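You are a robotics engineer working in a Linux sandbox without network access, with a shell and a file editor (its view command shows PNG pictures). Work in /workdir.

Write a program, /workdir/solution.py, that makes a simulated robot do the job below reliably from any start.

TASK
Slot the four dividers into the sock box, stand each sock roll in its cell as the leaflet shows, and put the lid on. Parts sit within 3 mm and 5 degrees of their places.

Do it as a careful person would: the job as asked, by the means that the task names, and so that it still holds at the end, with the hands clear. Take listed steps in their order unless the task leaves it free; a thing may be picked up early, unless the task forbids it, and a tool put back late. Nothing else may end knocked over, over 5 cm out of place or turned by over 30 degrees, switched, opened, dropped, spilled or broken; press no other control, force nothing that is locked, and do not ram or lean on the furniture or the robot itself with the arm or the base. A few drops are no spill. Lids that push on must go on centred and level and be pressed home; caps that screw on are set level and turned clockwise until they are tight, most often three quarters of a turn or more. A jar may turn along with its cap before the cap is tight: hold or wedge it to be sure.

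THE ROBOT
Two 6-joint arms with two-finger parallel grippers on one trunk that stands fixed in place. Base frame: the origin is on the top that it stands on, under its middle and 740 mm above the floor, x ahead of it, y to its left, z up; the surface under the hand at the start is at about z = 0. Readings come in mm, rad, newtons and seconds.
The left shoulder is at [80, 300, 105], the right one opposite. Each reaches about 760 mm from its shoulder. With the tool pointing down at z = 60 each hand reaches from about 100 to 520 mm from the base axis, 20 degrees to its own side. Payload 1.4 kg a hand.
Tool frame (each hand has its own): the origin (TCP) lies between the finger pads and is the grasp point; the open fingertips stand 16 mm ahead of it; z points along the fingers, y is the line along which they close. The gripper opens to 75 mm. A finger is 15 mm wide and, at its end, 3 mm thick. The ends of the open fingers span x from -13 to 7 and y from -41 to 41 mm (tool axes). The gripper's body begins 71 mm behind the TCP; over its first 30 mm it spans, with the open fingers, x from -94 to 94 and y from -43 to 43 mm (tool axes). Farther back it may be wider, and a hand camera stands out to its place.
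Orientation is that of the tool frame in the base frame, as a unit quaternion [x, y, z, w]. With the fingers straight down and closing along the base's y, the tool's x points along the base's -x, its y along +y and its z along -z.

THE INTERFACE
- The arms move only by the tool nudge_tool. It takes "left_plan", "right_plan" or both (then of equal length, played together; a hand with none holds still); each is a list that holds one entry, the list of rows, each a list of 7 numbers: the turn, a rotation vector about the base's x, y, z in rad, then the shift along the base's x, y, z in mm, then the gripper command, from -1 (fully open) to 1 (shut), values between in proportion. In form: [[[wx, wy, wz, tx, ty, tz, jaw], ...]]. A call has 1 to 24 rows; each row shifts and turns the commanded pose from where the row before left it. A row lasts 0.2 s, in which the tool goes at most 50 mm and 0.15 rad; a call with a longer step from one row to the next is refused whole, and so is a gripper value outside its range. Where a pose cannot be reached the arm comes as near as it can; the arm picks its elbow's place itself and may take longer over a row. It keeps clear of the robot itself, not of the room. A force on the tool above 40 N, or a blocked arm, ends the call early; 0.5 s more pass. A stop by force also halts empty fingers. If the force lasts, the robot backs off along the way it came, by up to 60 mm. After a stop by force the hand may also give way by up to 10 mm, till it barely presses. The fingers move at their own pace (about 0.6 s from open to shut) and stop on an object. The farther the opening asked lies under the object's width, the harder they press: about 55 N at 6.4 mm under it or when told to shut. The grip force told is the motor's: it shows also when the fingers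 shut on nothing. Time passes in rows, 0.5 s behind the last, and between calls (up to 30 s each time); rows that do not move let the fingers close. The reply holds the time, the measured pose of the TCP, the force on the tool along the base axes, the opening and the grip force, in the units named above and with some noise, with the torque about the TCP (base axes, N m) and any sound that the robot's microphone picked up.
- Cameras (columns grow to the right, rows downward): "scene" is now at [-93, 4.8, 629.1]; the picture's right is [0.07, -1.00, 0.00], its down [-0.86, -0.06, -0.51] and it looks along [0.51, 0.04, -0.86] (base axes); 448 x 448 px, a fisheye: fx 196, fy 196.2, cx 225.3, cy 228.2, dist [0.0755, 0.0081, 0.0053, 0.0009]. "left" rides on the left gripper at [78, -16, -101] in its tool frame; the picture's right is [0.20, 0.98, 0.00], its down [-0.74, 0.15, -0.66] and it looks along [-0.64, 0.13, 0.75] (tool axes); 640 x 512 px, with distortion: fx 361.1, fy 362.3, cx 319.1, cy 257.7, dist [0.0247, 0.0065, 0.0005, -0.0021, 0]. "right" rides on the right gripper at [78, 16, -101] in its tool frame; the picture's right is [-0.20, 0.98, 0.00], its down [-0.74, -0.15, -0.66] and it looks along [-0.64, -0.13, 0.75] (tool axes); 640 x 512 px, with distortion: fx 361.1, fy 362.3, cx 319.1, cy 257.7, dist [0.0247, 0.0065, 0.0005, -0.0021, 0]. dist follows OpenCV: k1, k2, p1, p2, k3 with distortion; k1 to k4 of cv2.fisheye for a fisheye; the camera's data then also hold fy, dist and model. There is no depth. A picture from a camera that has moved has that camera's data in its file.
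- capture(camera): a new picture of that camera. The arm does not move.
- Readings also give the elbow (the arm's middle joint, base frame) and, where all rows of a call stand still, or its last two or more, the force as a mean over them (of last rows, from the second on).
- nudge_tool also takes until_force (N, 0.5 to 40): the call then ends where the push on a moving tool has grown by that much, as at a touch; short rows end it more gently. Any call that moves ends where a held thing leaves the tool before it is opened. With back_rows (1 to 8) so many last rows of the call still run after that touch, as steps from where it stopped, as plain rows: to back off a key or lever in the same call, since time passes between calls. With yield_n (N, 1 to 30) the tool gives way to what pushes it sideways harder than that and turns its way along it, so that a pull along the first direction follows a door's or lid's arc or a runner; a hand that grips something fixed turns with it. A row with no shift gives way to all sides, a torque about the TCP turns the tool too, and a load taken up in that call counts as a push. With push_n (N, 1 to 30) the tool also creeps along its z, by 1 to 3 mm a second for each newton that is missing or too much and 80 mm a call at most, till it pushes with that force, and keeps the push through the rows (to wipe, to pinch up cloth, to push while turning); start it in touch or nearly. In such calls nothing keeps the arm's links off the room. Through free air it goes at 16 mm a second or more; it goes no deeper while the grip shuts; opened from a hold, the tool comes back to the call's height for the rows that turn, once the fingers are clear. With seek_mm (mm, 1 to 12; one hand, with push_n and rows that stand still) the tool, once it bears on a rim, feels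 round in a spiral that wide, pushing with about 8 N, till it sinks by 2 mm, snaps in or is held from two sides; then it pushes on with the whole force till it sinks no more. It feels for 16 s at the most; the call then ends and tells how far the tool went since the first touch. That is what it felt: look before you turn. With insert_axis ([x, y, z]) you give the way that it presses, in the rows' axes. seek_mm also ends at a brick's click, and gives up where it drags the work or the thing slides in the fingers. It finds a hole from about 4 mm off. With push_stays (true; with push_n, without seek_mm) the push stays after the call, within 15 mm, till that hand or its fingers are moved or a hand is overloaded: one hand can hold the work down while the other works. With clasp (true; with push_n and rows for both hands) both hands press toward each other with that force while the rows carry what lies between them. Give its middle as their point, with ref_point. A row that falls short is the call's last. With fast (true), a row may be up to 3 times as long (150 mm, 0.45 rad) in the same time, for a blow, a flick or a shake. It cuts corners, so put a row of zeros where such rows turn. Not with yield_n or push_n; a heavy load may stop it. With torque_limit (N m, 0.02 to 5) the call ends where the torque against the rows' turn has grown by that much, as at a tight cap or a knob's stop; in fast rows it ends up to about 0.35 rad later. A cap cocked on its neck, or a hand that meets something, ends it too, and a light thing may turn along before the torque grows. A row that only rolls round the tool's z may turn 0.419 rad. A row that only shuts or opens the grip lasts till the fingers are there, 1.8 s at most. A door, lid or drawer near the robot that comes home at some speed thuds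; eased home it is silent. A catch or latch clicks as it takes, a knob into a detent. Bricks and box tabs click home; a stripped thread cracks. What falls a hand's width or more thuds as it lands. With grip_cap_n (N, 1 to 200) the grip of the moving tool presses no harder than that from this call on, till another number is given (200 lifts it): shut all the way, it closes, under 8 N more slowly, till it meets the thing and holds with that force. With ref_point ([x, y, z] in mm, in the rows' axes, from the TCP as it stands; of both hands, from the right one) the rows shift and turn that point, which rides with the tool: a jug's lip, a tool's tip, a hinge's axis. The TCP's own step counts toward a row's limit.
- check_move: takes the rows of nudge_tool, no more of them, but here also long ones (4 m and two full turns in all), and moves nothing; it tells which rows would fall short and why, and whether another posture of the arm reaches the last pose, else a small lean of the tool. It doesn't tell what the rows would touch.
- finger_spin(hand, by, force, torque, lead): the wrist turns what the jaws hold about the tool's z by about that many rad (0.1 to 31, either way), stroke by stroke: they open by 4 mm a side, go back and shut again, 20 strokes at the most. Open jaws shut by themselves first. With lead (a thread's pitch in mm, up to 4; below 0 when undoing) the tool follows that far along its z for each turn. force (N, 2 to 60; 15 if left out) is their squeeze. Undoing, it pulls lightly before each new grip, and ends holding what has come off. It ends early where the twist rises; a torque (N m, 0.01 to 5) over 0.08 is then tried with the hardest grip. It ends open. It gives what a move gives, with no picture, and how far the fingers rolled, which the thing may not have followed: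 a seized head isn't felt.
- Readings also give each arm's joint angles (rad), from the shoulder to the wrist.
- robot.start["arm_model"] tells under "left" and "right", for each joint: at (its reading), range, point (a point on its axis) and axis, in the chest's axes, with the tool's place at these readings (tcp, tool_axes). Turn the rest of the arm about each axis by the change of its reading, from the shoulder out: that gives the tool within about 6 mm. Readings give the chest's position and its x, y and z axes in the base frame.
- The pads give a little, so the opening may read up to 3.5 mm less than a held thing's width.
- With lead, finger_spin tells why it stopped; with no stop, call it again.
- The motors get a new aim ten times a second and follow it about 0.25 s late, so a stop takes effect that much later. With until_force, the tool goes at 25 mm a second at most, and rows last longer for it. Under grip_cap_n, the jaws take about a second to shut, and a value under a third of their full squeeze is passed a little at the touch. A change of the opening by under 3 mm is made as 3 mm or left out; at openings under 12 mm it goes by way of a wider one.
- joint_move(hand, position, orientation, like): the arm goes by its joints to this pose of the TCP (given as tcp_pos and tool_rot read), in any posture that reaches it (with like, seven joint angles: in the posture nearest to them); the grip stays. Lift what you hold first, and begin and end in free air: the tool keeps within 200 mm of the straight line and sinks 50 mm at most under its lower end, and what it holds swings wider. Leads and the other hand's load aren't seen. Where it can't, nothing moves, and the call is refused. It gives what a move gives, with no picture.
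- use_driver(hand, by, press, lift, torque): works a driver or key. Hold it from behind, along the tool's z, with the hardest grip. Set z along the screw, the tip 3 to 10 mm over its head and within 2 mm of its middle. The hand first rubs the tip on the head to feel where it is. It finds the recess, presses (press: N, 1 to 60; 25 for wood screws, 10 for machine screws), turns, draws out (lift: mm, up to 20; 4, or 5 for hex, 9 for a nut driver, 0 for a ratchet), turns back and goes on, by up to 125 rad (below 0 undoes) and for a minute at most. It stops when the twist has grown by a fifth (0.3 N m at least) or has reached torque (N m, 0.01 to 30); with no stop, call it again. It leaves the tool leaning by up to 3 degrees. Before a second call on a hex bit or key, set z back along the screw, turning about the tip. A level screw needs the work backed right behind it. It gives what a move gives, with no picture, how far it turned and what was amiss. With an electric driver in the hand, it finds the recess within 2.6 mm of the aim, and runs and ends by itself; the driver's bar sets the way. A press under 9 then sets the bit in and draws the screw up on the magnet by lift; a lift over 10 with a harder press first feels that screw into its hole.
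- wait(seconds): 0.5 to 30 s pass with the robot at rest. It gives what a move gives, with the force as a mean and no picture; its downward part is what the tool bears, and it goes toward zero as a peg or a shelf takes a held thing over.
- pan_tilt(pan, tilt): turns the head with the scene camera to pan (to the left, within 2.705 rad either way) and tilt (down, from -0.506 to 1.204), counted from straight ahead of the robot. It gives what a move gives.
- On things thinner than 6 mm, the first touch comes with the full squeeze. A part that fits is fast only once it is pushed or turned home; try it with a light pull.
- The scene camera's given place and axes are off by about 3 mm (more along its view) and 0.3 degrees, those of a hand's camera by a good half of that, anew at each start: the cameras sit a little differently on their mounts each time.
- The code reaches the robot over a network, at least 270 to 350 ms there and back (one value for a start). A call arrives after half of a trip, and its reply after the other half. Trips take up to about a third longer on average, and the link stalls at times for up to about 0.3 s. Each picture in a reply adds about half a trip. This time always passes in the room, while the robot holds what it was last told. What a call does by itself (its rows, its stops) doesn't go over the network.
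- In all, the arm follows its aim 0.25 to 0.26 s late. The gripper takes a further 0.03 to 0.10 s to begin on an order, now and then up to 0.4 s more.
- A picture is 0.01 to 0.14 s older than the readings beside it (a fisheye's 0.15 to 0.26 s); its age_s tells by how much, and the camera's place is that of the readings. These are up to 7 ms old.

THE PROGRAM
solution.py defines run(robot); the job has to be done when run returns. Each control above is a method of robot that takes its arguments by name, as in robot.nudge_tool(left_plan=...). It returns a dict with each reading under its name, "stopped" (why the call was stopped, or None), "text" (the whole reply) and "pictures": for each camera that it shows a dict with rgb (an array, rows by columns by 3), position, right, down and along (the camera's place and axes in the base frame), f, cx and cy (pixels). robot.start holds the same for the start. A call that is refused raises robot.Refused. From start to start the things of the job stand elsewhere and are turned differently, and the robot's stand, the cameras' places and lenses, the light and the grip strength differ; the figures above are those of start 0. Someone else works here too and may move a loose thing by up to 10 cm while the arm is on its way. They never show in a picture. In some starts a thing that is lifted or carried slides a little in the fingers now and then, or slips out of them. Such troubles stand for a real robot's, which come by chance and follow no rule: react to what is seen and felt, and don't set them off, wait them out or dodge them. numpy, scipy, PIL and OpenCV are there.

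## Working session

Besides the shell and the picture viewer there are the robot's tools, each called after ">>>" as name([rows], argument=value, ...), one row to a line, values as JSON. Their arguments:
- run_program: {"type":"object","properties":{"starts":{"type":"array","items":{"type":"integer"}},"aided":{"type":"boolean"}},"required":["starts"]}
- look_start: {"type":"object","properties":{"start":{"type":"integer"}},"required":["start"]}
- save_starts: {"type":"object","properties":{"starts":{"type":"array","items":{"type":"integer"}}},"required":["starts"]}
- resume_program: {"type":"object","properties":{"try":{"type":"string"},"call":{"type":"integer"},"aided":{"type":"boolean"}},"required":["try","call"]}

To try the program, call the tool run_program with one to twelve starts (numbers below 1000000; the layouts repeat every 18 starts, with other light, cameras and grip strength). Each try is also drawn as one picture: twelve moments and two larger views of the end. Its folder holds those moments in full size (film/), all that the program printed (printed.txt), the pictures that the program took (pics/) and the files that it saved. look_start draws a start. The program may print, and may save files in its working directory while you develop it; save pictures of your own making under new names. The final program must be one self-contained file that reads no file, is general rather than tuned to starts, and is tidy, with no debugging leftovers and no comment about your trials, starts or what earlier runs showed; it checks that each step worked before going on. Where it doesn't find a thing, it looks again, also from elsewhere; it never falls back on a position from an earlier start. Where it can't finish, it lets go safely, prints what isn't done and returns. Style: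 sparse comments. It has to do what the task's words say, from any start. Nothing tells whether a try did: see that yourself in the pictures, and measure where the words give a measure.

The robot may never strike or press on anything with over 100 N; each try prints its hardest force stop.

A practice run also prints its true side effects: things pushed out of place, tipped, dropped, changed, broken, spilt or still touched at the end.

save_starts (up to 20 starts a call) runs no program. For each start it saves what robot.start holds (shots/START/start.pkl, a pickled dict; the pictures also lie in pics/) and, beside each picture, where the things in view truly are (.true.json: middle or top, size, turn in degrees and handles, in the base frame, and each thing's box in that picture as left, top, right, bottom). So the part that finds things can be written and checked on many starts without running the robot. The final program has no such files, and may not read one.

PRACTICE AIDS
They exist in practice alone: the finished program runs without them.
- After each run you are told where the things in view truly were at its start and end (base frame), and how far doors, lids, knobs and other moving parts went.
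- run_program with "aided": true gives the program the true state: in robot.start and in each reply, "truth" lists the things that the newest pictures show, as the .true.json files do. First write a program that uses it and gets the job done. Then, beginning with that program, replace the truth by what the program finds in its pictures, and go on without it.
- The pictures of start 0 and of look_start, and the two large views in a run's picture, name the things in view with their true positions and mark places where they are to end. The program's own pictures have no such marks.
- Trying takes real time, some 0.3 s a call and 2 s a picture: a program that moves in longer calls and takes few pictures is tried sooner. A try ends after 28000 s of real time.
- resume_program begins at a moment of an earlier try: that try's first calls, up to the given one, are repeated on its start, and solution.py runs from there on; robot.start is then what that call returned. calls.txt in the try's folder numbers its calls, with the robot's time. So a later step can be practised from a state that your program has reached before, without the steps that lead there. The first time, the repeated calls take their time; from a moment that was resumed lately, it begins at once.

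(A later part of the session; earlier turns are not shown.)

View /tmp/m.jpg

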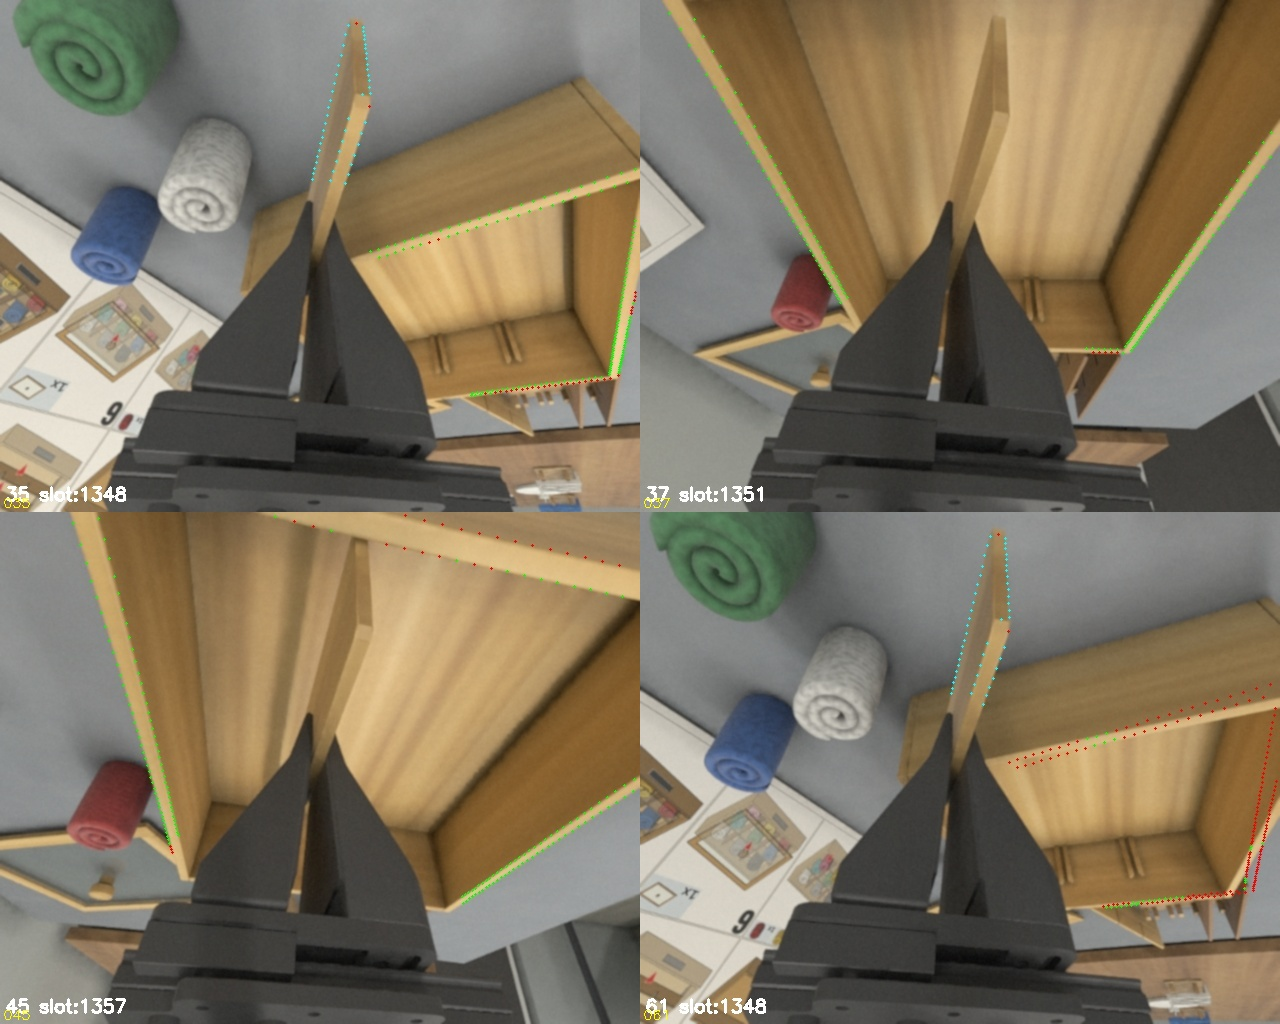

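```bash
cd /workdir && ls && wc -l src/*.py && cat src/f_job.py
```

```text
__pycache__
dev
mk.sh
old
pics
runs
shots
solution.py
src
start0
  167 src/a_geom.py
  333 src/b_arm.py
  148 src/c_view.py
  255 src/d_find.py
   66 src/e_things.py
  578 src/f_job.py
   14 src/z_run.py
 1561 total


# ---------------------------------------------------------------- the job

SLOTS = [(Divider, 'long', upright([s * PITCH[0] / 2, 0, FLOOR], np.pi / 2)) for s in (1, -1)]
SLOTS += [(Divider, 'short', upright([0, s * PITCH[1] / 2, FLOOR])) for s in (-1, 1)]
CELLS = [frame(p) for p in level(grid([1, 0, -1], [1, 0, -1]) * PITCH, FLOOR)]
COVER = (Lid, 'box', frame(Z * (RIM - LID_PLUG)))
GROUND = level(MAP, 0)


class NoView(Trouble):
    """The arm cannot get its camera there."""


class Job:
    def __init__(self, robot):
        self.robot, self.rng, self.setbacks = robot, np.random.default_rng(0), 0
        self.left, self.right = self.arms = [Arm(robot, name, np.array([0, 0, 105.0])) for name in ('left', 'right')]
        self.box = self.sheet = self.plan = None
        self.parts, self.fixtures, self.samples, self.box_lost = [], [], {}, True

    # ---- the room

    def loose(self, kind):
        return [part for part in self.parts if isinstance(part, kind) and part.seat is None]

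    def seated(self, place):
        return next((part for part in self.parts if part.seat is not None and np.allclose(part.seat[:3, 3], place[:3, 3])), None)

    def replace(self, old, new=()):
        self.parts = [part for part in self.parts if part not in old] + list(new)

    def other(self, arm):
        return self.right if arm is self.left else self.left

    def solids(self, arm, but=None):
        solids = MAST + self.other(arm).body() + self.fixtures + ([] if self.box is None else border(self.box, WALL, RIM))
        return solids + [solid for part in self.parts if part not in (but, arm.held) for solid in part.solids()]

    def vary(self, n):
        """Costs that lead to other choices after a setback."""
        return self.rng.random(n) * 8 * self.setbacks

    def park(self, arm):
        if np.abs(arm.q[0] + 125 * DEG) > 0.1:
            for raised in arm.raised[[2, 4]] if self.sheet is None else arm.raised[[4]]:
                arm.travel(np.r_[-125 * DEG, raised[1:]], self.solids(arm))

    def travel(self, arm, q):
        self.park(self.other(arm))
        arm.travel(q, self.solids(arm))

    def survey(self):
        """Looks over the table with the arms out of the way."""
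        for pan, tilt in np.roll([(0.3, 1.0), (0.6, 0.9), (0.0, 1.1)], -(self.setbacks // 2), 0).tolist():
            for arm in self.arms:
                self.park(arm)
            self.robot.pan_tilt(pan=pan, tilt=tilt)
            view = View(self.robot.capture(camera='scene')['pictures']['scene'])
            colour = np.median(view.sample(view.rgb, grid(np.arange(60, 260, 8), np.arange(-200, 150, 8), [0]))[0], 0)
            view.balance(colour)
            view.cover(MAST + self.left.body() + self.right.body())
            if self.box_lost and (T := find_box(view)) is not None:
                self.set_box(T)
            if self.box is None:
                continue
            view.cover([block(self.box, BOX, RIM)])
            if self.sheet is None and (T := find_sheet(view, self.box)) is not None:
                wall = self.box @ frame(X * (apply(inv(self.box) @ T, Z * SHEET[1])[0] + 545))
                self.sheet, self.fixtures = T, [Solid(T @ frame([20, 0, SHEET[1] / 2]), [20, *SHEET / 2]), Solid(wall, [500, 3000, 3000])]
            if not self.seated(COVER[2]) and (T := find_lid(view)) is not None:
                self.replace(self.loose(Lid), [Lid('box', T)])
            lids = [part.solids()[0] for part in self.parts if isinstance(part, Lid)]
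            if self.sheet is not None and lids:
                break
        else:
            raise Trouble('box, lid or leaflet not found')
        wood = [block(self.box, BOX, RIM), *lids]
        limit = apply(inv(self.box), GROUND)[..., 0] < (inv(self.box) @ self.sheet)[0, 3] + 100
        self.top = table_top(view, limit, np.min([solid.gap(GROUND) for solid in wood], 0) < 40)
        view.cover(lids + [Solid(self.sheet @ frame(Z * SHEET[1] / 2), [0, *SHEET / 2])])
        far = np.linalg.norm(MAP - self.box[:2, 3], axis=2) / 2000
        self.rack = GROUND[self.top][(rack_hints(view) - far)[self.top].argmax()]
        self.hints = roll_hints(view) - far
        self.unseen = self.top & (apply(inv(self.sheet), GROUND)[..., 0] < -20) & (wood[0].gap(GROUND + Z * 5) > 20)
        for roll in self.loose(Roll):
            self.unseen &= np.linalg.norm(GROUND - roll.T[:3, 3], axis=2) > 45
        for arm in self.arms:
            self.samples.setdefault(arm.name, [colour])

    def set_box(self, T):
        if self.box is not None:
            T = T @ upright([0, 0, 0], np.pi * (T[:3, 0] @ self.box[:3, 0] < 0))
            for arm in self.arms:
                arm.forget(T, flat(1.5, 7))
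            for part in self.parts:
                if part.seat is not None:
                    part.T = T @ inv(self.box) @ part.T
        self.box, self.box_lost = T, False

    # ---- the hands' cameras

    def look(self, arm, need_box=False):
        """Takes a picture, and from it what it shows of the box and the rolls."""
        samples, held = self.samples[arm.name], arm.held
        view = arm.look(self.robot.capture(camera=arm.name)['pictures'][arm.name], np.median(samples, 0))
        view.bare = view.free.copy()
        view.cover(MAST + self.other(arm).body() + arm.stand)
        if held:
            held.T = arm.pose() @ arm.hold
            view.cover(border(held.T, LID_BAR, LID_TOP) + held.solids()[1:] if isinstance(held, Lid) else held.solids(), 10)
        P = GROUND[::3, ::3][self.top[::3, ::3]]
        P = P[(block(self.box, BOX, RIM).gap(P + Z) > 60) & (np.linalg.norm(P - view.T[:3, 3], axis=1) < 450)]
        colour, free = view.sample(view.rgb, P)
        grey = free & (np.abs(view.sample(view.tone, P)[0]) < [0.8, 0.2, 0.2]).all(1)
        if grey.sum() > 20 and not isinstance(held, Lid):
            samples += list(colour[grey][::8])
            view.balance(np.median(samples, 0))
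        if held or not self.seated(COVER[2]):
            if not arm.fix(view, box_edges, self.box).good and need_box:
                self.box_lost = True
                raise Trouble('the box is not where it was')
        if not held:
            self.note_rolls(view)
        return view

    def note_rolls(self, view):
        free, view.free = view.free, view.bare.copy()
        view.cover([block(self.box @ frame(Z * ROLL_H), BOX, RIM - ROLL_H), Solid(self.sheet @ frame(Z * 185), [0, SHEET[0] / 2, 115]), MAST[0]])
        others = [block(self.box, BOX, RIM), block(self.sheet @ frame(R=rot(-Y * SHEET_LEAN)) @ frame(X * 200), [200, SHEET[0] / 2], 10)]
        view.cover([lid.solids()[1] for lid in self.loose(Lid)], 4)
        eye, seen = view.T[:3, 3], []
        for p, score, tone in spirals(view, frame(level(eye + unit(view.T[:3, 2] * [1, 1, 0]) * 120, ROLL_H)), 280):
            if min(tone_gap(tone, name) for name in SOCKS) < 4 and min(solid.gap(level(p, 5)) for solid in others) > ROLL_R / 2:
                near = [roll for roll in self.loose(Roll) if np.linalg.norm((roll.T[:3, 3] - p)[:2]) < 40]
                if any(roll in seen for roll in near):
                    continue
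                roll = near[0] if near else Roll(None, None)
                roll.T, roll.tones, roll.score = frame(level(p, 0)), (*roll.tones, tone), max(score, roll.score)
                self.replace(near, [roll])
                seen.append(roll)
        sight = cv2.erode(view.free & free, np.ones((75, 75)), borderValue=0)

        def plain(P, reach):
            return view.sample(sight, level(P, ROLL_H))[0] * (np.linalg.norm(level(P, ROLL_H) - eye, axis=-1) < reach) > 0

        self.replace([roll for roll in self.loose(Roll) if roll not in seen and plain(roll.T[None, :3, 3], 260)[0]])
        self.unseen &= ~plain(GROUND, 330)
        view.free, view.rolls = free, seen

    def view(self, arm, P, yaw=None, dist=280, angle=26, need_box=False):
        """Looks at a point from about that far, along about that yaw."""
        if yaw is None:
            yaw = np.arctan2(*(P - arm.kin.base)[1::-1])
        options = grid(np.arange(-180, 180, 12), np.arange(0, 46, 5), [0.8, 0.9, 1, 1.12, 1.25])
        options = options[np.argsort(np.abs(options - [0, 10, 1]) @ [1, 0.5, 100] + 10 * self.vary(len(options)))]
        sight = dist * np.array([-np.sin(angle * DEG), 0.1 * arm.side, np.cos(angle * DEG)])
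        self.park(self.other(arm))
        arm.opening = 0.0 if arm.held else 75.0
        for batch in np.array_split(options, 15):
            poses = [tool_at([0, 0, 0], yaw + turn * DEG, lean * DEG) for turn, lean, _ in batch]
            q = arm.solve([shifted(T, P - apply(T, arm.mount[:3, 3] + k * sight)) for T, k in zip(poses, batch[:, 2])])
            good = (arm.kin.margin(q) > 0.06) & (arm.gaps(q, self.solids(arm)) > [18, ROLL_H + 18]).all(1)
            if good.any():
                self.travel(arm, q[good.argmax()])
                return self.look(arm, need_box)
        raise NoView(f'no view for the {arm.name} arm')

    def calibrate(self, arm):
        """Learns where the arm truly is, from several views of the box."""
        if not arm.calibrated:
            P = apply(self.box, [0, 0, RIM])
            P -= unit((P - arm.kin.base) * [1, 1, 0]) * np.clip(np.linalg.norm(P - arm.kin.base) - 480, 0, 100)
            for turn in (-5, 50, -60):
                self.view(arm, P, np.arctan2(*(P - arm.kin.base)[1::-1]) + turn * DEG, need_box=True)
            arm.calibrated = True

    def read_leaflet(self):
        if not self.setbacks:
            self.survey()
        self.calibrate(self.left)
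        for turn, dist in ((0, 300), (15, 340), (-15, 270)):
            self.plan = read_panel(self.view(self.left, apply(self.sheet, PANEL), yaw_of(self.sheet) + turn * DEG, dist, 20), self.sheet)
            if self.plan:
                return
        self.sheet = None
        raise Trouble('cannot read the leaflet')

    # ---- taking and setting down

    def rate(self, arm, poses, lift, solids, width):
        """What each pose of the tool costs, if it is also to rise straight from there."""
        q = arm.solve(poses)
        margin = np.minimum(arm.kin.margin(q), arm.kin.margin(arm.solve([shifted(T, Z * lift) for T in poses])))
        cost, good = np.full(len(q), np.inf), margin > 0.04
        if good.any():
            gap = (arm.gaps(q[good], solids, width) - [0, 5]).min(1)
            cost[good] = np.where(gap > 0.5, 60 * np.exp(-gap / 4) + 40 * np.exp(-margin[good] / 0.12) + 3 * np.abs(q[good, 4:]).sum(1), np.inf)
        return cost

    def choose(self, arm, part, T, final=True):
        """To set a part down at T: the cost, the tool's frame in the part's and the turn of T that suit the arm best."""
        self.park(self.other(arm))
        best, solids, ends = (np.inf, None, None), self.solids(arm, part), part.turned(T)
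        for lean in part.leans:
            if lean / 2 < best[0]:
                costs, grasps = zip(*part.grasps(lean * DEG, final))
                costs = lean / 2 + self.vary(len(costs)) + costs + self.rate(arm, [part.T @ G for G in grasps], 15, solids, part.opening)
                pairs = [(k, E) for k in np.argsort(costs)[:max(3, 40 // len(ends))] if costs[k] < best[0] for E in ends]
                if pairs:
                    total = costs[[k for k, _ in pairs]] + self.rate(arm, [E @ grasps[k] for k, E in pairs], part.lift if final else 15, solids, part.width + 9)
                    k, E = pairs[total.argmin()]
                    best = min(best, (total.min(), grasps[k], E), key=lambda b: b[0])
        return best

    def locate(self, part, view):
        if isinstance(part, Roll):
            found = part in view.rolls
        else:
            fit = Fit(view, part.edges, part.T, spread([0.4, 0.4, 2], [8, 8 if isinstance(part, Lid) else 4, 3]), 40)
            if found := fit.hits > 40 and fit.share > 0.65:
                part.T = levelled(fit.T, fit.T[2, 3])
        if not found:
            self.replace([part])
            raise Trouble(f'the {part} is not where it was')

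    def hover(self, arm, part, G):
        """Goes to where the camera sees what the tool would grasp."""
        arm.opening = min(part.opening + 35, 75.0)
        options = [arm.way_up(part.T @ G, 60, back)[-1] for back in (25, 12, 0, -15)]
        self.travel(arm, options[np.minimum(arm.gaps(options, self.solids(arm))[:, 0], 8).argmax()])

    def take(self, arm, part, T, final=True):
        """Grasps a part so that it can be set down at T, and returns T as it has to be turned for that."""
        for _ in range(6):
            cost, G, end = self.choose(arm, part, T, final)
            if final and cost > 70 and self.relay(part, T, cost - 20):
                continue
            if G is None:
                break
            before = part.T
            self.hover(arm, part, G)
            self.locate(part, self.look(arm))
            if np.linalg.norm((part.T - before)[:3, 3]) < 12 and self.rate(arm, [part.T @ G], 15, self.solids(arm, part), part.opening)[0] < np.inf:
                self.grasp(arm, part, G, part.opening)
                return end
        raise Trouble(f'no grasp on the {part}')

    def grasp(self, arm, part, G, opening):
        way = arm.way_up(part.T @ G, 30)
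        arm.grip(opening)
        arm.glide(arm.pose(way[-1]))
        arm.settle(arm.pose(way[-1]), near=1.5, turn=0.012)
        arm.follow(way[-3::-2], 12)
        arm.settle(part.T @ G, near=0.8, turn=0.008)
        arm.grip(0.0)
        if abs(arm.width + 1 - part.width) > 1.5 + part.width / 12:
            arm.grip(opening)
            raise Trouble(f'the {part} is not in the fingers')
        if part.seat is None:
            part.origin, part.taken = part.T, G
        arm.held, arm.hold = part, inv(arm.pose()) @ part.T
        if isinstance(part, Divider):
            arm.hold = twist(untwist(arm.hold @ G) * [0, 1, 0, 1, 0, 1]) @ inv(G)
        else:
            arm.hold[1, 3] -= apply(arm.hold, G[2, 3] * Z)[1]

    def release(self, arm):
        part = arm.held
        part.T = arm.pose() @ arm.hold
        arm.grip(part.width + 9)
        arm.held = None
        arm.rise()

    def lift(self, arm, height=95.0):
        """Goes up. A divider is turned askew as soon as it can be, or it would jam between the walls."""
        if isinstance(arm.held, Divider):
            T = arm.pose() @ arm.hold
            if block(self.box, BOX, 66).gap(T[:3, 3]) < 0:
                for z in np.arange(T[2, 3] + 5, 64, 5):
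                    arm.glide(levelled(T, z) @ inv(arm.hold), 4, 0)
                arm.glide(levelled(T, 70) @ self.askew(arm, T) @ inv(arm.hold), 10, 0)
            arm.glide(shifted(arm.pose(), Z * 15), 10, 0)
        arm.rise(height)

    def askew(self, arm, T):
< truncated 28 characters >0, 0, 0], yaw * DEG) for yaw in (-15, 15)]
        return max(options, key=lambda R: arm.kin.margin(arm.solve([levelled(T, 92) @ R @ inv(arm.hold)]))[0])

    def in_hand(self, arm, model, C):
        """Measures how the held part sits in the fingers; C tells how it may have slid about them."""
        view, A = self.look(arm), adjoint(frame(inv(arm.hold)[:3, 3]))
        view.free = view.bare
        fit = Fit(view, model, arm.pose() @ arm.hold, A @ C @ A.T, 30)
        if fit.share > 0.5:
            arm.hold = inv(arm.pose()) @ fit.T

    def carry(self, arm, end):
        """Sets the held part down, by feel for the height."""
        T = end @ inv(arm.hold)
        if np.linalg.norm((arm.pose() - T)[:2, 3]) > 15:
            self.lift(arm, 92)
            self.travel(arm, arm.way_up(T, 96 - end[2, 3])[-1])
            self.look(arm, arm.held.seat is not None)
        way = arm.way_up(shifted(T, Z * 5), max((arm.pose() - T)[2, 3] - 5, 0))
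        arm.follow(way[-2::-1], 15)
        left = arm.sink(T, [2.5, 0, -2.5, -5, -7.5], 1.5)
        arm.settle(shifted(T, Z * (left + 1.5)), arm.hold[:3, 3], 0.6, 0.008, 8)
        self.release(arm)

    def spots(self, part):
        """Free places near a part: for a divider along its own line, for a roll anywhere in good reach."""
        solids = self.solids(self.left, part) + self.left.stand + [block(self.box, BOX, RIM)]
        if not isinstance(part, Roll):
            spots = [part.T @ frame(X * d) for d in (70, -70)]
            return [T for T in spots if min(solid.gap(apply(T, part.balls[:, :3])).min() for solid in solids) > 15]
        P = GROUND[::6, ::6][self.top[::6, ::6]]
        P = P[np.abs(np.linalg.norm(P - self.left.kin.base, axis=1) - 335) < 85]
        room = np.min([solid.gap(P + Z * 5) for solid in solids + [post(self.rack, 110, 20)]], 0) - ROLL_R
        cost = np.linalg.norm(P - part.T[:3, 3], axis=1) + 20 * np.maximum(45 - room, 0) + 3 * np.maximum(120 - P[:, 0], 0)
        return [frame(p) for p in P[room > 20][np.argsort(cost[room > 20])[:24:4]]]

    def relay(self, part, T, limit):
        """Lets either arm move a part to a spot from which the left one brings it to T, if each costs less than the limit."""
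        origin, options = part.T, []
        for spot in self.spots(part):
            part.T = spot
            onward = self.choose(self.left, part, T)[0]
            part.T = origin
            options += [((self.choose(arm, part, spot, False)[0], onward), arm, spot) for arm in self.arms if onward < limit]
        costs, arm, spot = min(options, key=lambda option: sum(option[0]), default=([np.inf], None, None))
        if max(costs) < limit:
            self.calibrate(arm)
            self.carry(arm, self.take(arm, part, spot, False))
            part.T = levelled(part.T, spot[2, 3])
        return max(costs) < limit

    # ---- dividers

    def find_dividers(self):
        T = upright(self.rack, yaw_of(self.box) + np.pi / 2)
        T = T @ upright([0, 0, 0], np.pi * (T[:3, 0] @ (self.rack - self.left.kin.base) < 0))
        views = []
        for x, y in ((-80, 70), (-30, 0), (-50, -60)):
            with suppress(NoView):
                views.append(self.view(self.left, apply(T, [x, y, TALL]), yaw_of(T), 280, 25))
        found = find_dividers(views, T, lambda P: block(self.box, BOX, RIM).gap(P) > 8)
        self.replace(self.loose(Divider))
        for kind, T in found:
            if sum(part.name == kind for part in self.parts) < 2:
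                self.parts.append(Divider(kind, T))

    def pick_divider(self, name, T):
        if self.setbacks or not any(part.name == name for part in self.loose(Divider)):
            self.find_dividers()
        return min((part for part in self.loose(Divider) if part.name == name), key=lambda part: self.choose(self.left, part, T)[0], default=None)

    def show_end(self, arm, q):
        """Swings the held divider from these joint angles till the camera sees its end against the bare table."""
        options = q + np.outer(sorted(np.arange(-90, 91, 5) * DEG, key=abs), np.eye(6)[0])
        T, end = arm.chain(options)[0], X * np.sign(arm.hold[0, 0]) * (arm.held.half - 10)
        eye, ends = (T @ arm.mount)[:, :3, 3], [(T @ arm.hold @ frame(end + Z * z))[:, :3, 3] for z in (0, TALL)]
        behind = np.array([eye + (P - eye) * (eye[:, 2:] - z) / (eye - P)[:, 2:] for P in ends for z in (5, 40, 75)])
        clear = np.min([solid.gap(behind).min(0) for solid in self.solids(arm) + [block(self.box, BOX, RIM), post(self.rack, 110, 20)]], 0)
        good = (arm.kin.margin(options) > 0.02) & (arm.gaps(options, self.solids(arm))[:, 0] > 12)
        self.travel(arm, options[np.where(good, np.minimum(clear, 12) + self.vary(len(good)), -99).argmax()])

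    def slot(self, arm, end):
        """Brings the held divider in askew, turns it into line and lowers it; it is kept in hand if it sticks."""
        def tool(height, turn=frame()):
            return levelled(end, height) @ turn @ inv(arm.hold)

        kind = arm.held.name
        mouth = 55 if kind == 'long' else 31
        self.lift(arm, 86)
        askew = self.askew(arm, end)
        self.show_end(arm, arm.solve([tool(96, askew)])[0])
        self.in_hand(arm, divider_edges(kind, True), spread([0.3, 2, 0.25], [3, 1.5, 2.5]))
        arm.centre(apply(arm.hold, inv(arm.hold)[:3, 3] * [1, 0, 1])[1])
        self.travel(arm, arm.solve([tool(96, askew)])[0])
        self.look(arm, need_box=True)
        if arm.sink(tool(0, askew), [90, 85, 80, 75], 4, 0.4) > 79:
            return
        arm.glide(tool(70, askew), 10, 0)
        arm.glide(tool(70), 10, 0)
        arm.glide(tool(mouth + 12), 8, 0)
        self.look(arm, need_box=True)
        arm.sink(tool(mouth), [9, 6.5, 4, 2], 4, 0.4)
        if arm.sink(tool(mouth), [0, -2, -4, -7, -11, -16], 4) < -12 and arm.sink(tool(FLOOR), np.arange(mouth - 27, -16, -5), 6) < 6:
            self.release(arm)

    def slotted(self, arm, part):
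        T = self.box @ part.seat
        across = T[:3, 1] * np.sign(T[:3, 1] @ (T[:3, 3] - arm.kin.base))
        view = self.view(arm, apply(T, Z * TALL), np.arctan2(*across[1::-1]), 250, 22, need_box=True)
        fit = Fit(view, divider_edges(part.name, True, TALL), T, spread([0.1, 2, 0.1], [0.3, 0.3, 5]), 25)
        if fit.share < 0.55:
            raise Trouble(f'the {part} is not seen in its slot')
        part.T, ends = fit.T, np.outer([-1, 1], X * part.half)
        return np.abs(apply(fit.T, ends) - apply(T, ends)).max() < 4

    # ---- rolls

    def name_rolls(self):
        """Names the loose rolls by their tones, and returns the names that are left over."""
        rolls, names = self.loose(Roll), [name for name in SOCKS if not any(part.seat is not None and part.name == name for part in self.parts)]
        cost = np.array([tone_gap(np.median(roll.tones, 0) + 0.1 * X, name) for roll in rolls for name in names]).reshape(len(rolls), len(names))
        for roll in rolls:
            roll.name = None
        for i, j in zip(*linear_sum_assignment(np.minimum(cost, 5) ** 2)):
            rolls[i].name = names[j] if cost[i, j] < 4 and cost[i, j] < cost[i].min() + 1.2 else None
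        return set(names) - {roll.name for roll in rolls}

    def find_rolls(self):
        """Looks at the likeliest places till every roll has been seen clearly."""
        far, arm = np.linalg.norm(GROUND - self.left.kin.base, axis=2) > 620, self.left
        far |= (MAP < [70 if self.setbacks % 2 == 0 else 400, 0]).all(-1)
        for _ in range(40):
            missing, unsure = self.name_rolls(), [roll for roll in self.loose(Roll) if roll.score < 0.33]
            if missing and self.unseen.any():
                k, unsure = np.where(self.unseen, self.hints + 0.2 * (far == (arm is self.right)), -9).argmax(), []
            elif unsure:
                k = np.linalg.norm(GROUND - unsure[0].T[:3, 3], axis=2).argmin()
            else:
                return
            P, arm = GROUND.reshape(-1, 3)[k], self.arms[int(far.flat[k])]
            self.unseen &= np.linalg.norm(GROUND - P, axis=2) > 40
            self.calibrate(arm)
            with suppress(NoView):
                self.view(arm, P + Z * ROLL_H, dist=240, angle=27)
            self.replace([roll for roll in unsure[:1] if roll.score < 0.33])

    def pick_roll(self, name, T):
        self.find_rolls()
        return next((roll for roll in self.loose(Roll) if roll.name == name), None)

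    def stands(self, arm, roll):
        T = self.box @ roll.seat
        view = self.view(arm, apply(self.box, roll.seat[:3, 3] * [0.7, 0.7, 0] + Z * (FLOOR + ROLL_H)), dist=230, need_box=True)
        found = spirals(view, shifted(T, Z * ROLL_H), 25)
        if not found:
            raise Trouble(f'the {roll} is not seen in its cell')
        roll.T = frame(found[0][0] - Z * ROLL_H, T[:3, :3])
        if not roll.checked:
            arm.centre(0.4 * np.clip((roll.T - T)[:3, 3] @ (T @ roll.taken)[:3, 1], -2, 2))
        return np.linalg.norm((roll.T - T)[:3, 3]) < (2.1 if roll.checked else 1.6)

    # ---- lid

    def pick_lid(self, name, T):
        for lid in self.loose(Lid):
            for _ in range(3):
                self.locate(lid, self.view(self.left, apply(lid.T, Z * LID_TOP), dist=330, angle=25))
                if self.choose(self.left, lid, T)[1] is not None:
                    break
                self.drag(self.left, lid)
            return lid

    def drag(self, arm, lid):
        """Pulls the lid nearer, with the shut fingers hooked behind a corner of its frame."""
        def tool(p, twirl):
            out = (p - arm.kin.base) * [1, 1, 0]
            lean = np.clip(np.linalg.norm(out) - 430, 0, 225) / 4.5 * DEG
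            return tool_at(p, np.arctan2(out[1], out[0]), lean) @ upright(-Z * (16 + 4 * lean), twirl)

        pulls, solids = [], self.solids(arm, lid)
        for a in apply(lid.T, level(grid([1, -1], [1, -1]) * (BOX - LID_BAR - 12), LID_TOP)):
            for heading, length in grid(np.arange(-60, 61, 15) * DEG, [70, 100, 130, 160]):
                b = a + length * rot(Z * heading) @ unit((a - lid.T[:3, 3]) * [1, 1, 0])
                T = upright(b, heading - 2 * np.arctan(np.tan(heading / 2) * np.exp(-length / 290))) @ frame(-a) @ lid.T
                if min(solid.gap(apply(T, lid.balls[:, :3])).min() for solid in solids + [post(self.rack, 80, 20)]) > 25:
                    pulls.append((max(np.linalg.norm(T[:3, 3] - arm.kin.base), 560) + length / 10, a, b, T))
        for _, a, b, T in sorted(pulls, key=lambda pull: pull[0]):
            for twirl in np.array([0, 45, -45, 90, -90]) * DEG:
                q = arm.solve([tool(p, twirl) for p in np.linspace(a, b, 9)])
                if arm.kin.margin(q).min() > 0.06 and arm.gaps(q, solids + lid.solids()[1:], 0.0)[:, 0].min() > 10:
                    way = arm.way_up(tool(a, twirl), 80)
                    self.travel(arm, way[-1])
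                    arm.grip(0.0)
                    arm.follow(way[-2:0:-1], 15)
                    depth = arm.sink(tool(a, twirl), np.arange(8, -18, -2), 3) - 4
                    for p in np.linspace(a, b, 17)[1:]:
                        arm.glide(tool(p + Z * depth, twirl), 4, 0)
                    lid.T = T
                    return arm.rise()
        raise Trouble('the lid is out of reach')

    def cover(self, arm, end):
        """Lowers the held lid centred and level, and presses it home."""
        def tool(height):
            return shifted(end, Z * height) @ inv(arm.hold)

        arm.rise(100)
        self.travel(arm, arm.solve([tool(35)])[0])
        self.in_hand(arm, lid_edges, spread(2, [1, 1, 2]))
        arm.glide(tool(30), 10)
        self.look(arm, need_box=True)
        arm.glide(tool(14), 8)
        self.in_hand(arm, lid_edges, spread(1.5, 1))
        arm.settle(tool(9), arm.hold[:3, 3], 0.5, 0.004, 8)
        arm.sink(tool(0), [7, 5.5, 4, 2.5, 1], 7)
        for d in [*ring(3, 0, 6), X * 3]:
            arm.glide(shifted(tool(0), d), 3, 0)
        left = arm.sink(tool(0), np.arange(-1, -14, -2), 7)
        arm.glide(tool(left), 3, 0)
        self.release(arm)

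    def covers(self, arm, lid):
        T = self.box @ lid.seat
        fit = Fit(self.view(arm, apply(T, Z * LID_TOP)), lid_edges, T, spread(2, 6), 45)
        if fit.share < 0.65:
            raise Trouble('the lid is not seen on the box')
        lid.T = fit.T
        off = untwist(inv(T) @ fit.T)
        return np.linalg.norm(off[:3]) < 0.9 * DEG and np.linalg.norm(off[3:5]) < 2.5 and off[5] < 0.8

    # ---- steps and setbacks

    def assemble(self, kind, name, place):
        """Brings a part to its place in the box, and sets it anew till it is seen to sit there."""
        pick, put, sits = {Divider: (self.pick_divider, self.slot, self.slotted), Roll: (self.pick_roll, self.carry, self.stands),
                           Lid: (self.pick_lid, self.cover, self.covers)}[kind]
        arm, part = self.left, self.seated(place)
        self.calibrate(arm)
        if not part:
            if not (part := pick(name, self.box @ place)):
                raise Trouble(f'the {kind(name, place)} was not found')
            part.seat = inv(self.box) @ self.take(arm, part, self.box @ place)
        for _ in range(7):
            if arm.held:
                put(arm, self.box @ part.seat)
            if not arm.held:
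                if sits(arm, part):
                    part.checked = True
                    return
                self.hover(arm, part, part.taken)
                self.grasp(arm, part, part.taken, min(part.opening, 58.0))
        raise Trouble(f'the {part} does not go into its place')

    def recover(self, arm, keep):
        """Lifts the hand. What it holds is put back, unless it is on its way to the box and is to be kept."""
        arm.read(self.robot.wait(seconds=1))
        part = arm.held
        if arm.dropped():
            self.replace([part])
            arm.held = None
        self.lift(arm)
        if arm.held and (part.seat is None or not keep):
            part.seat = None
            self.carry(arm, part.origin)

    def attempt(self, step, *args):
        """Tries a step, after each setback with a new look over the table; tells whether it worked."""
        for setbacks in range(6):
            self.setbacks = setbacks
            try:
                if setbacks:
                    for arm in self.arms:
                        self.recover(arm, setbacks < 3)
                    self.survey()
                step(*args)
                return True
            except Exception as trouble:
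                self.complain(trouble)
        return False

    def complain(self, trouble):
        print(f'Setback: {trouble}')

    def withdraw(self, arm):
        with suppress(Exception):
            self.recover(arm, False)
        with suppress(Exception):
            if arm.held:
                arm.sink(arm.pose(), np.arange(-4, -240, -4), 3)
                self.release(arm)
            self.park(arm)
```

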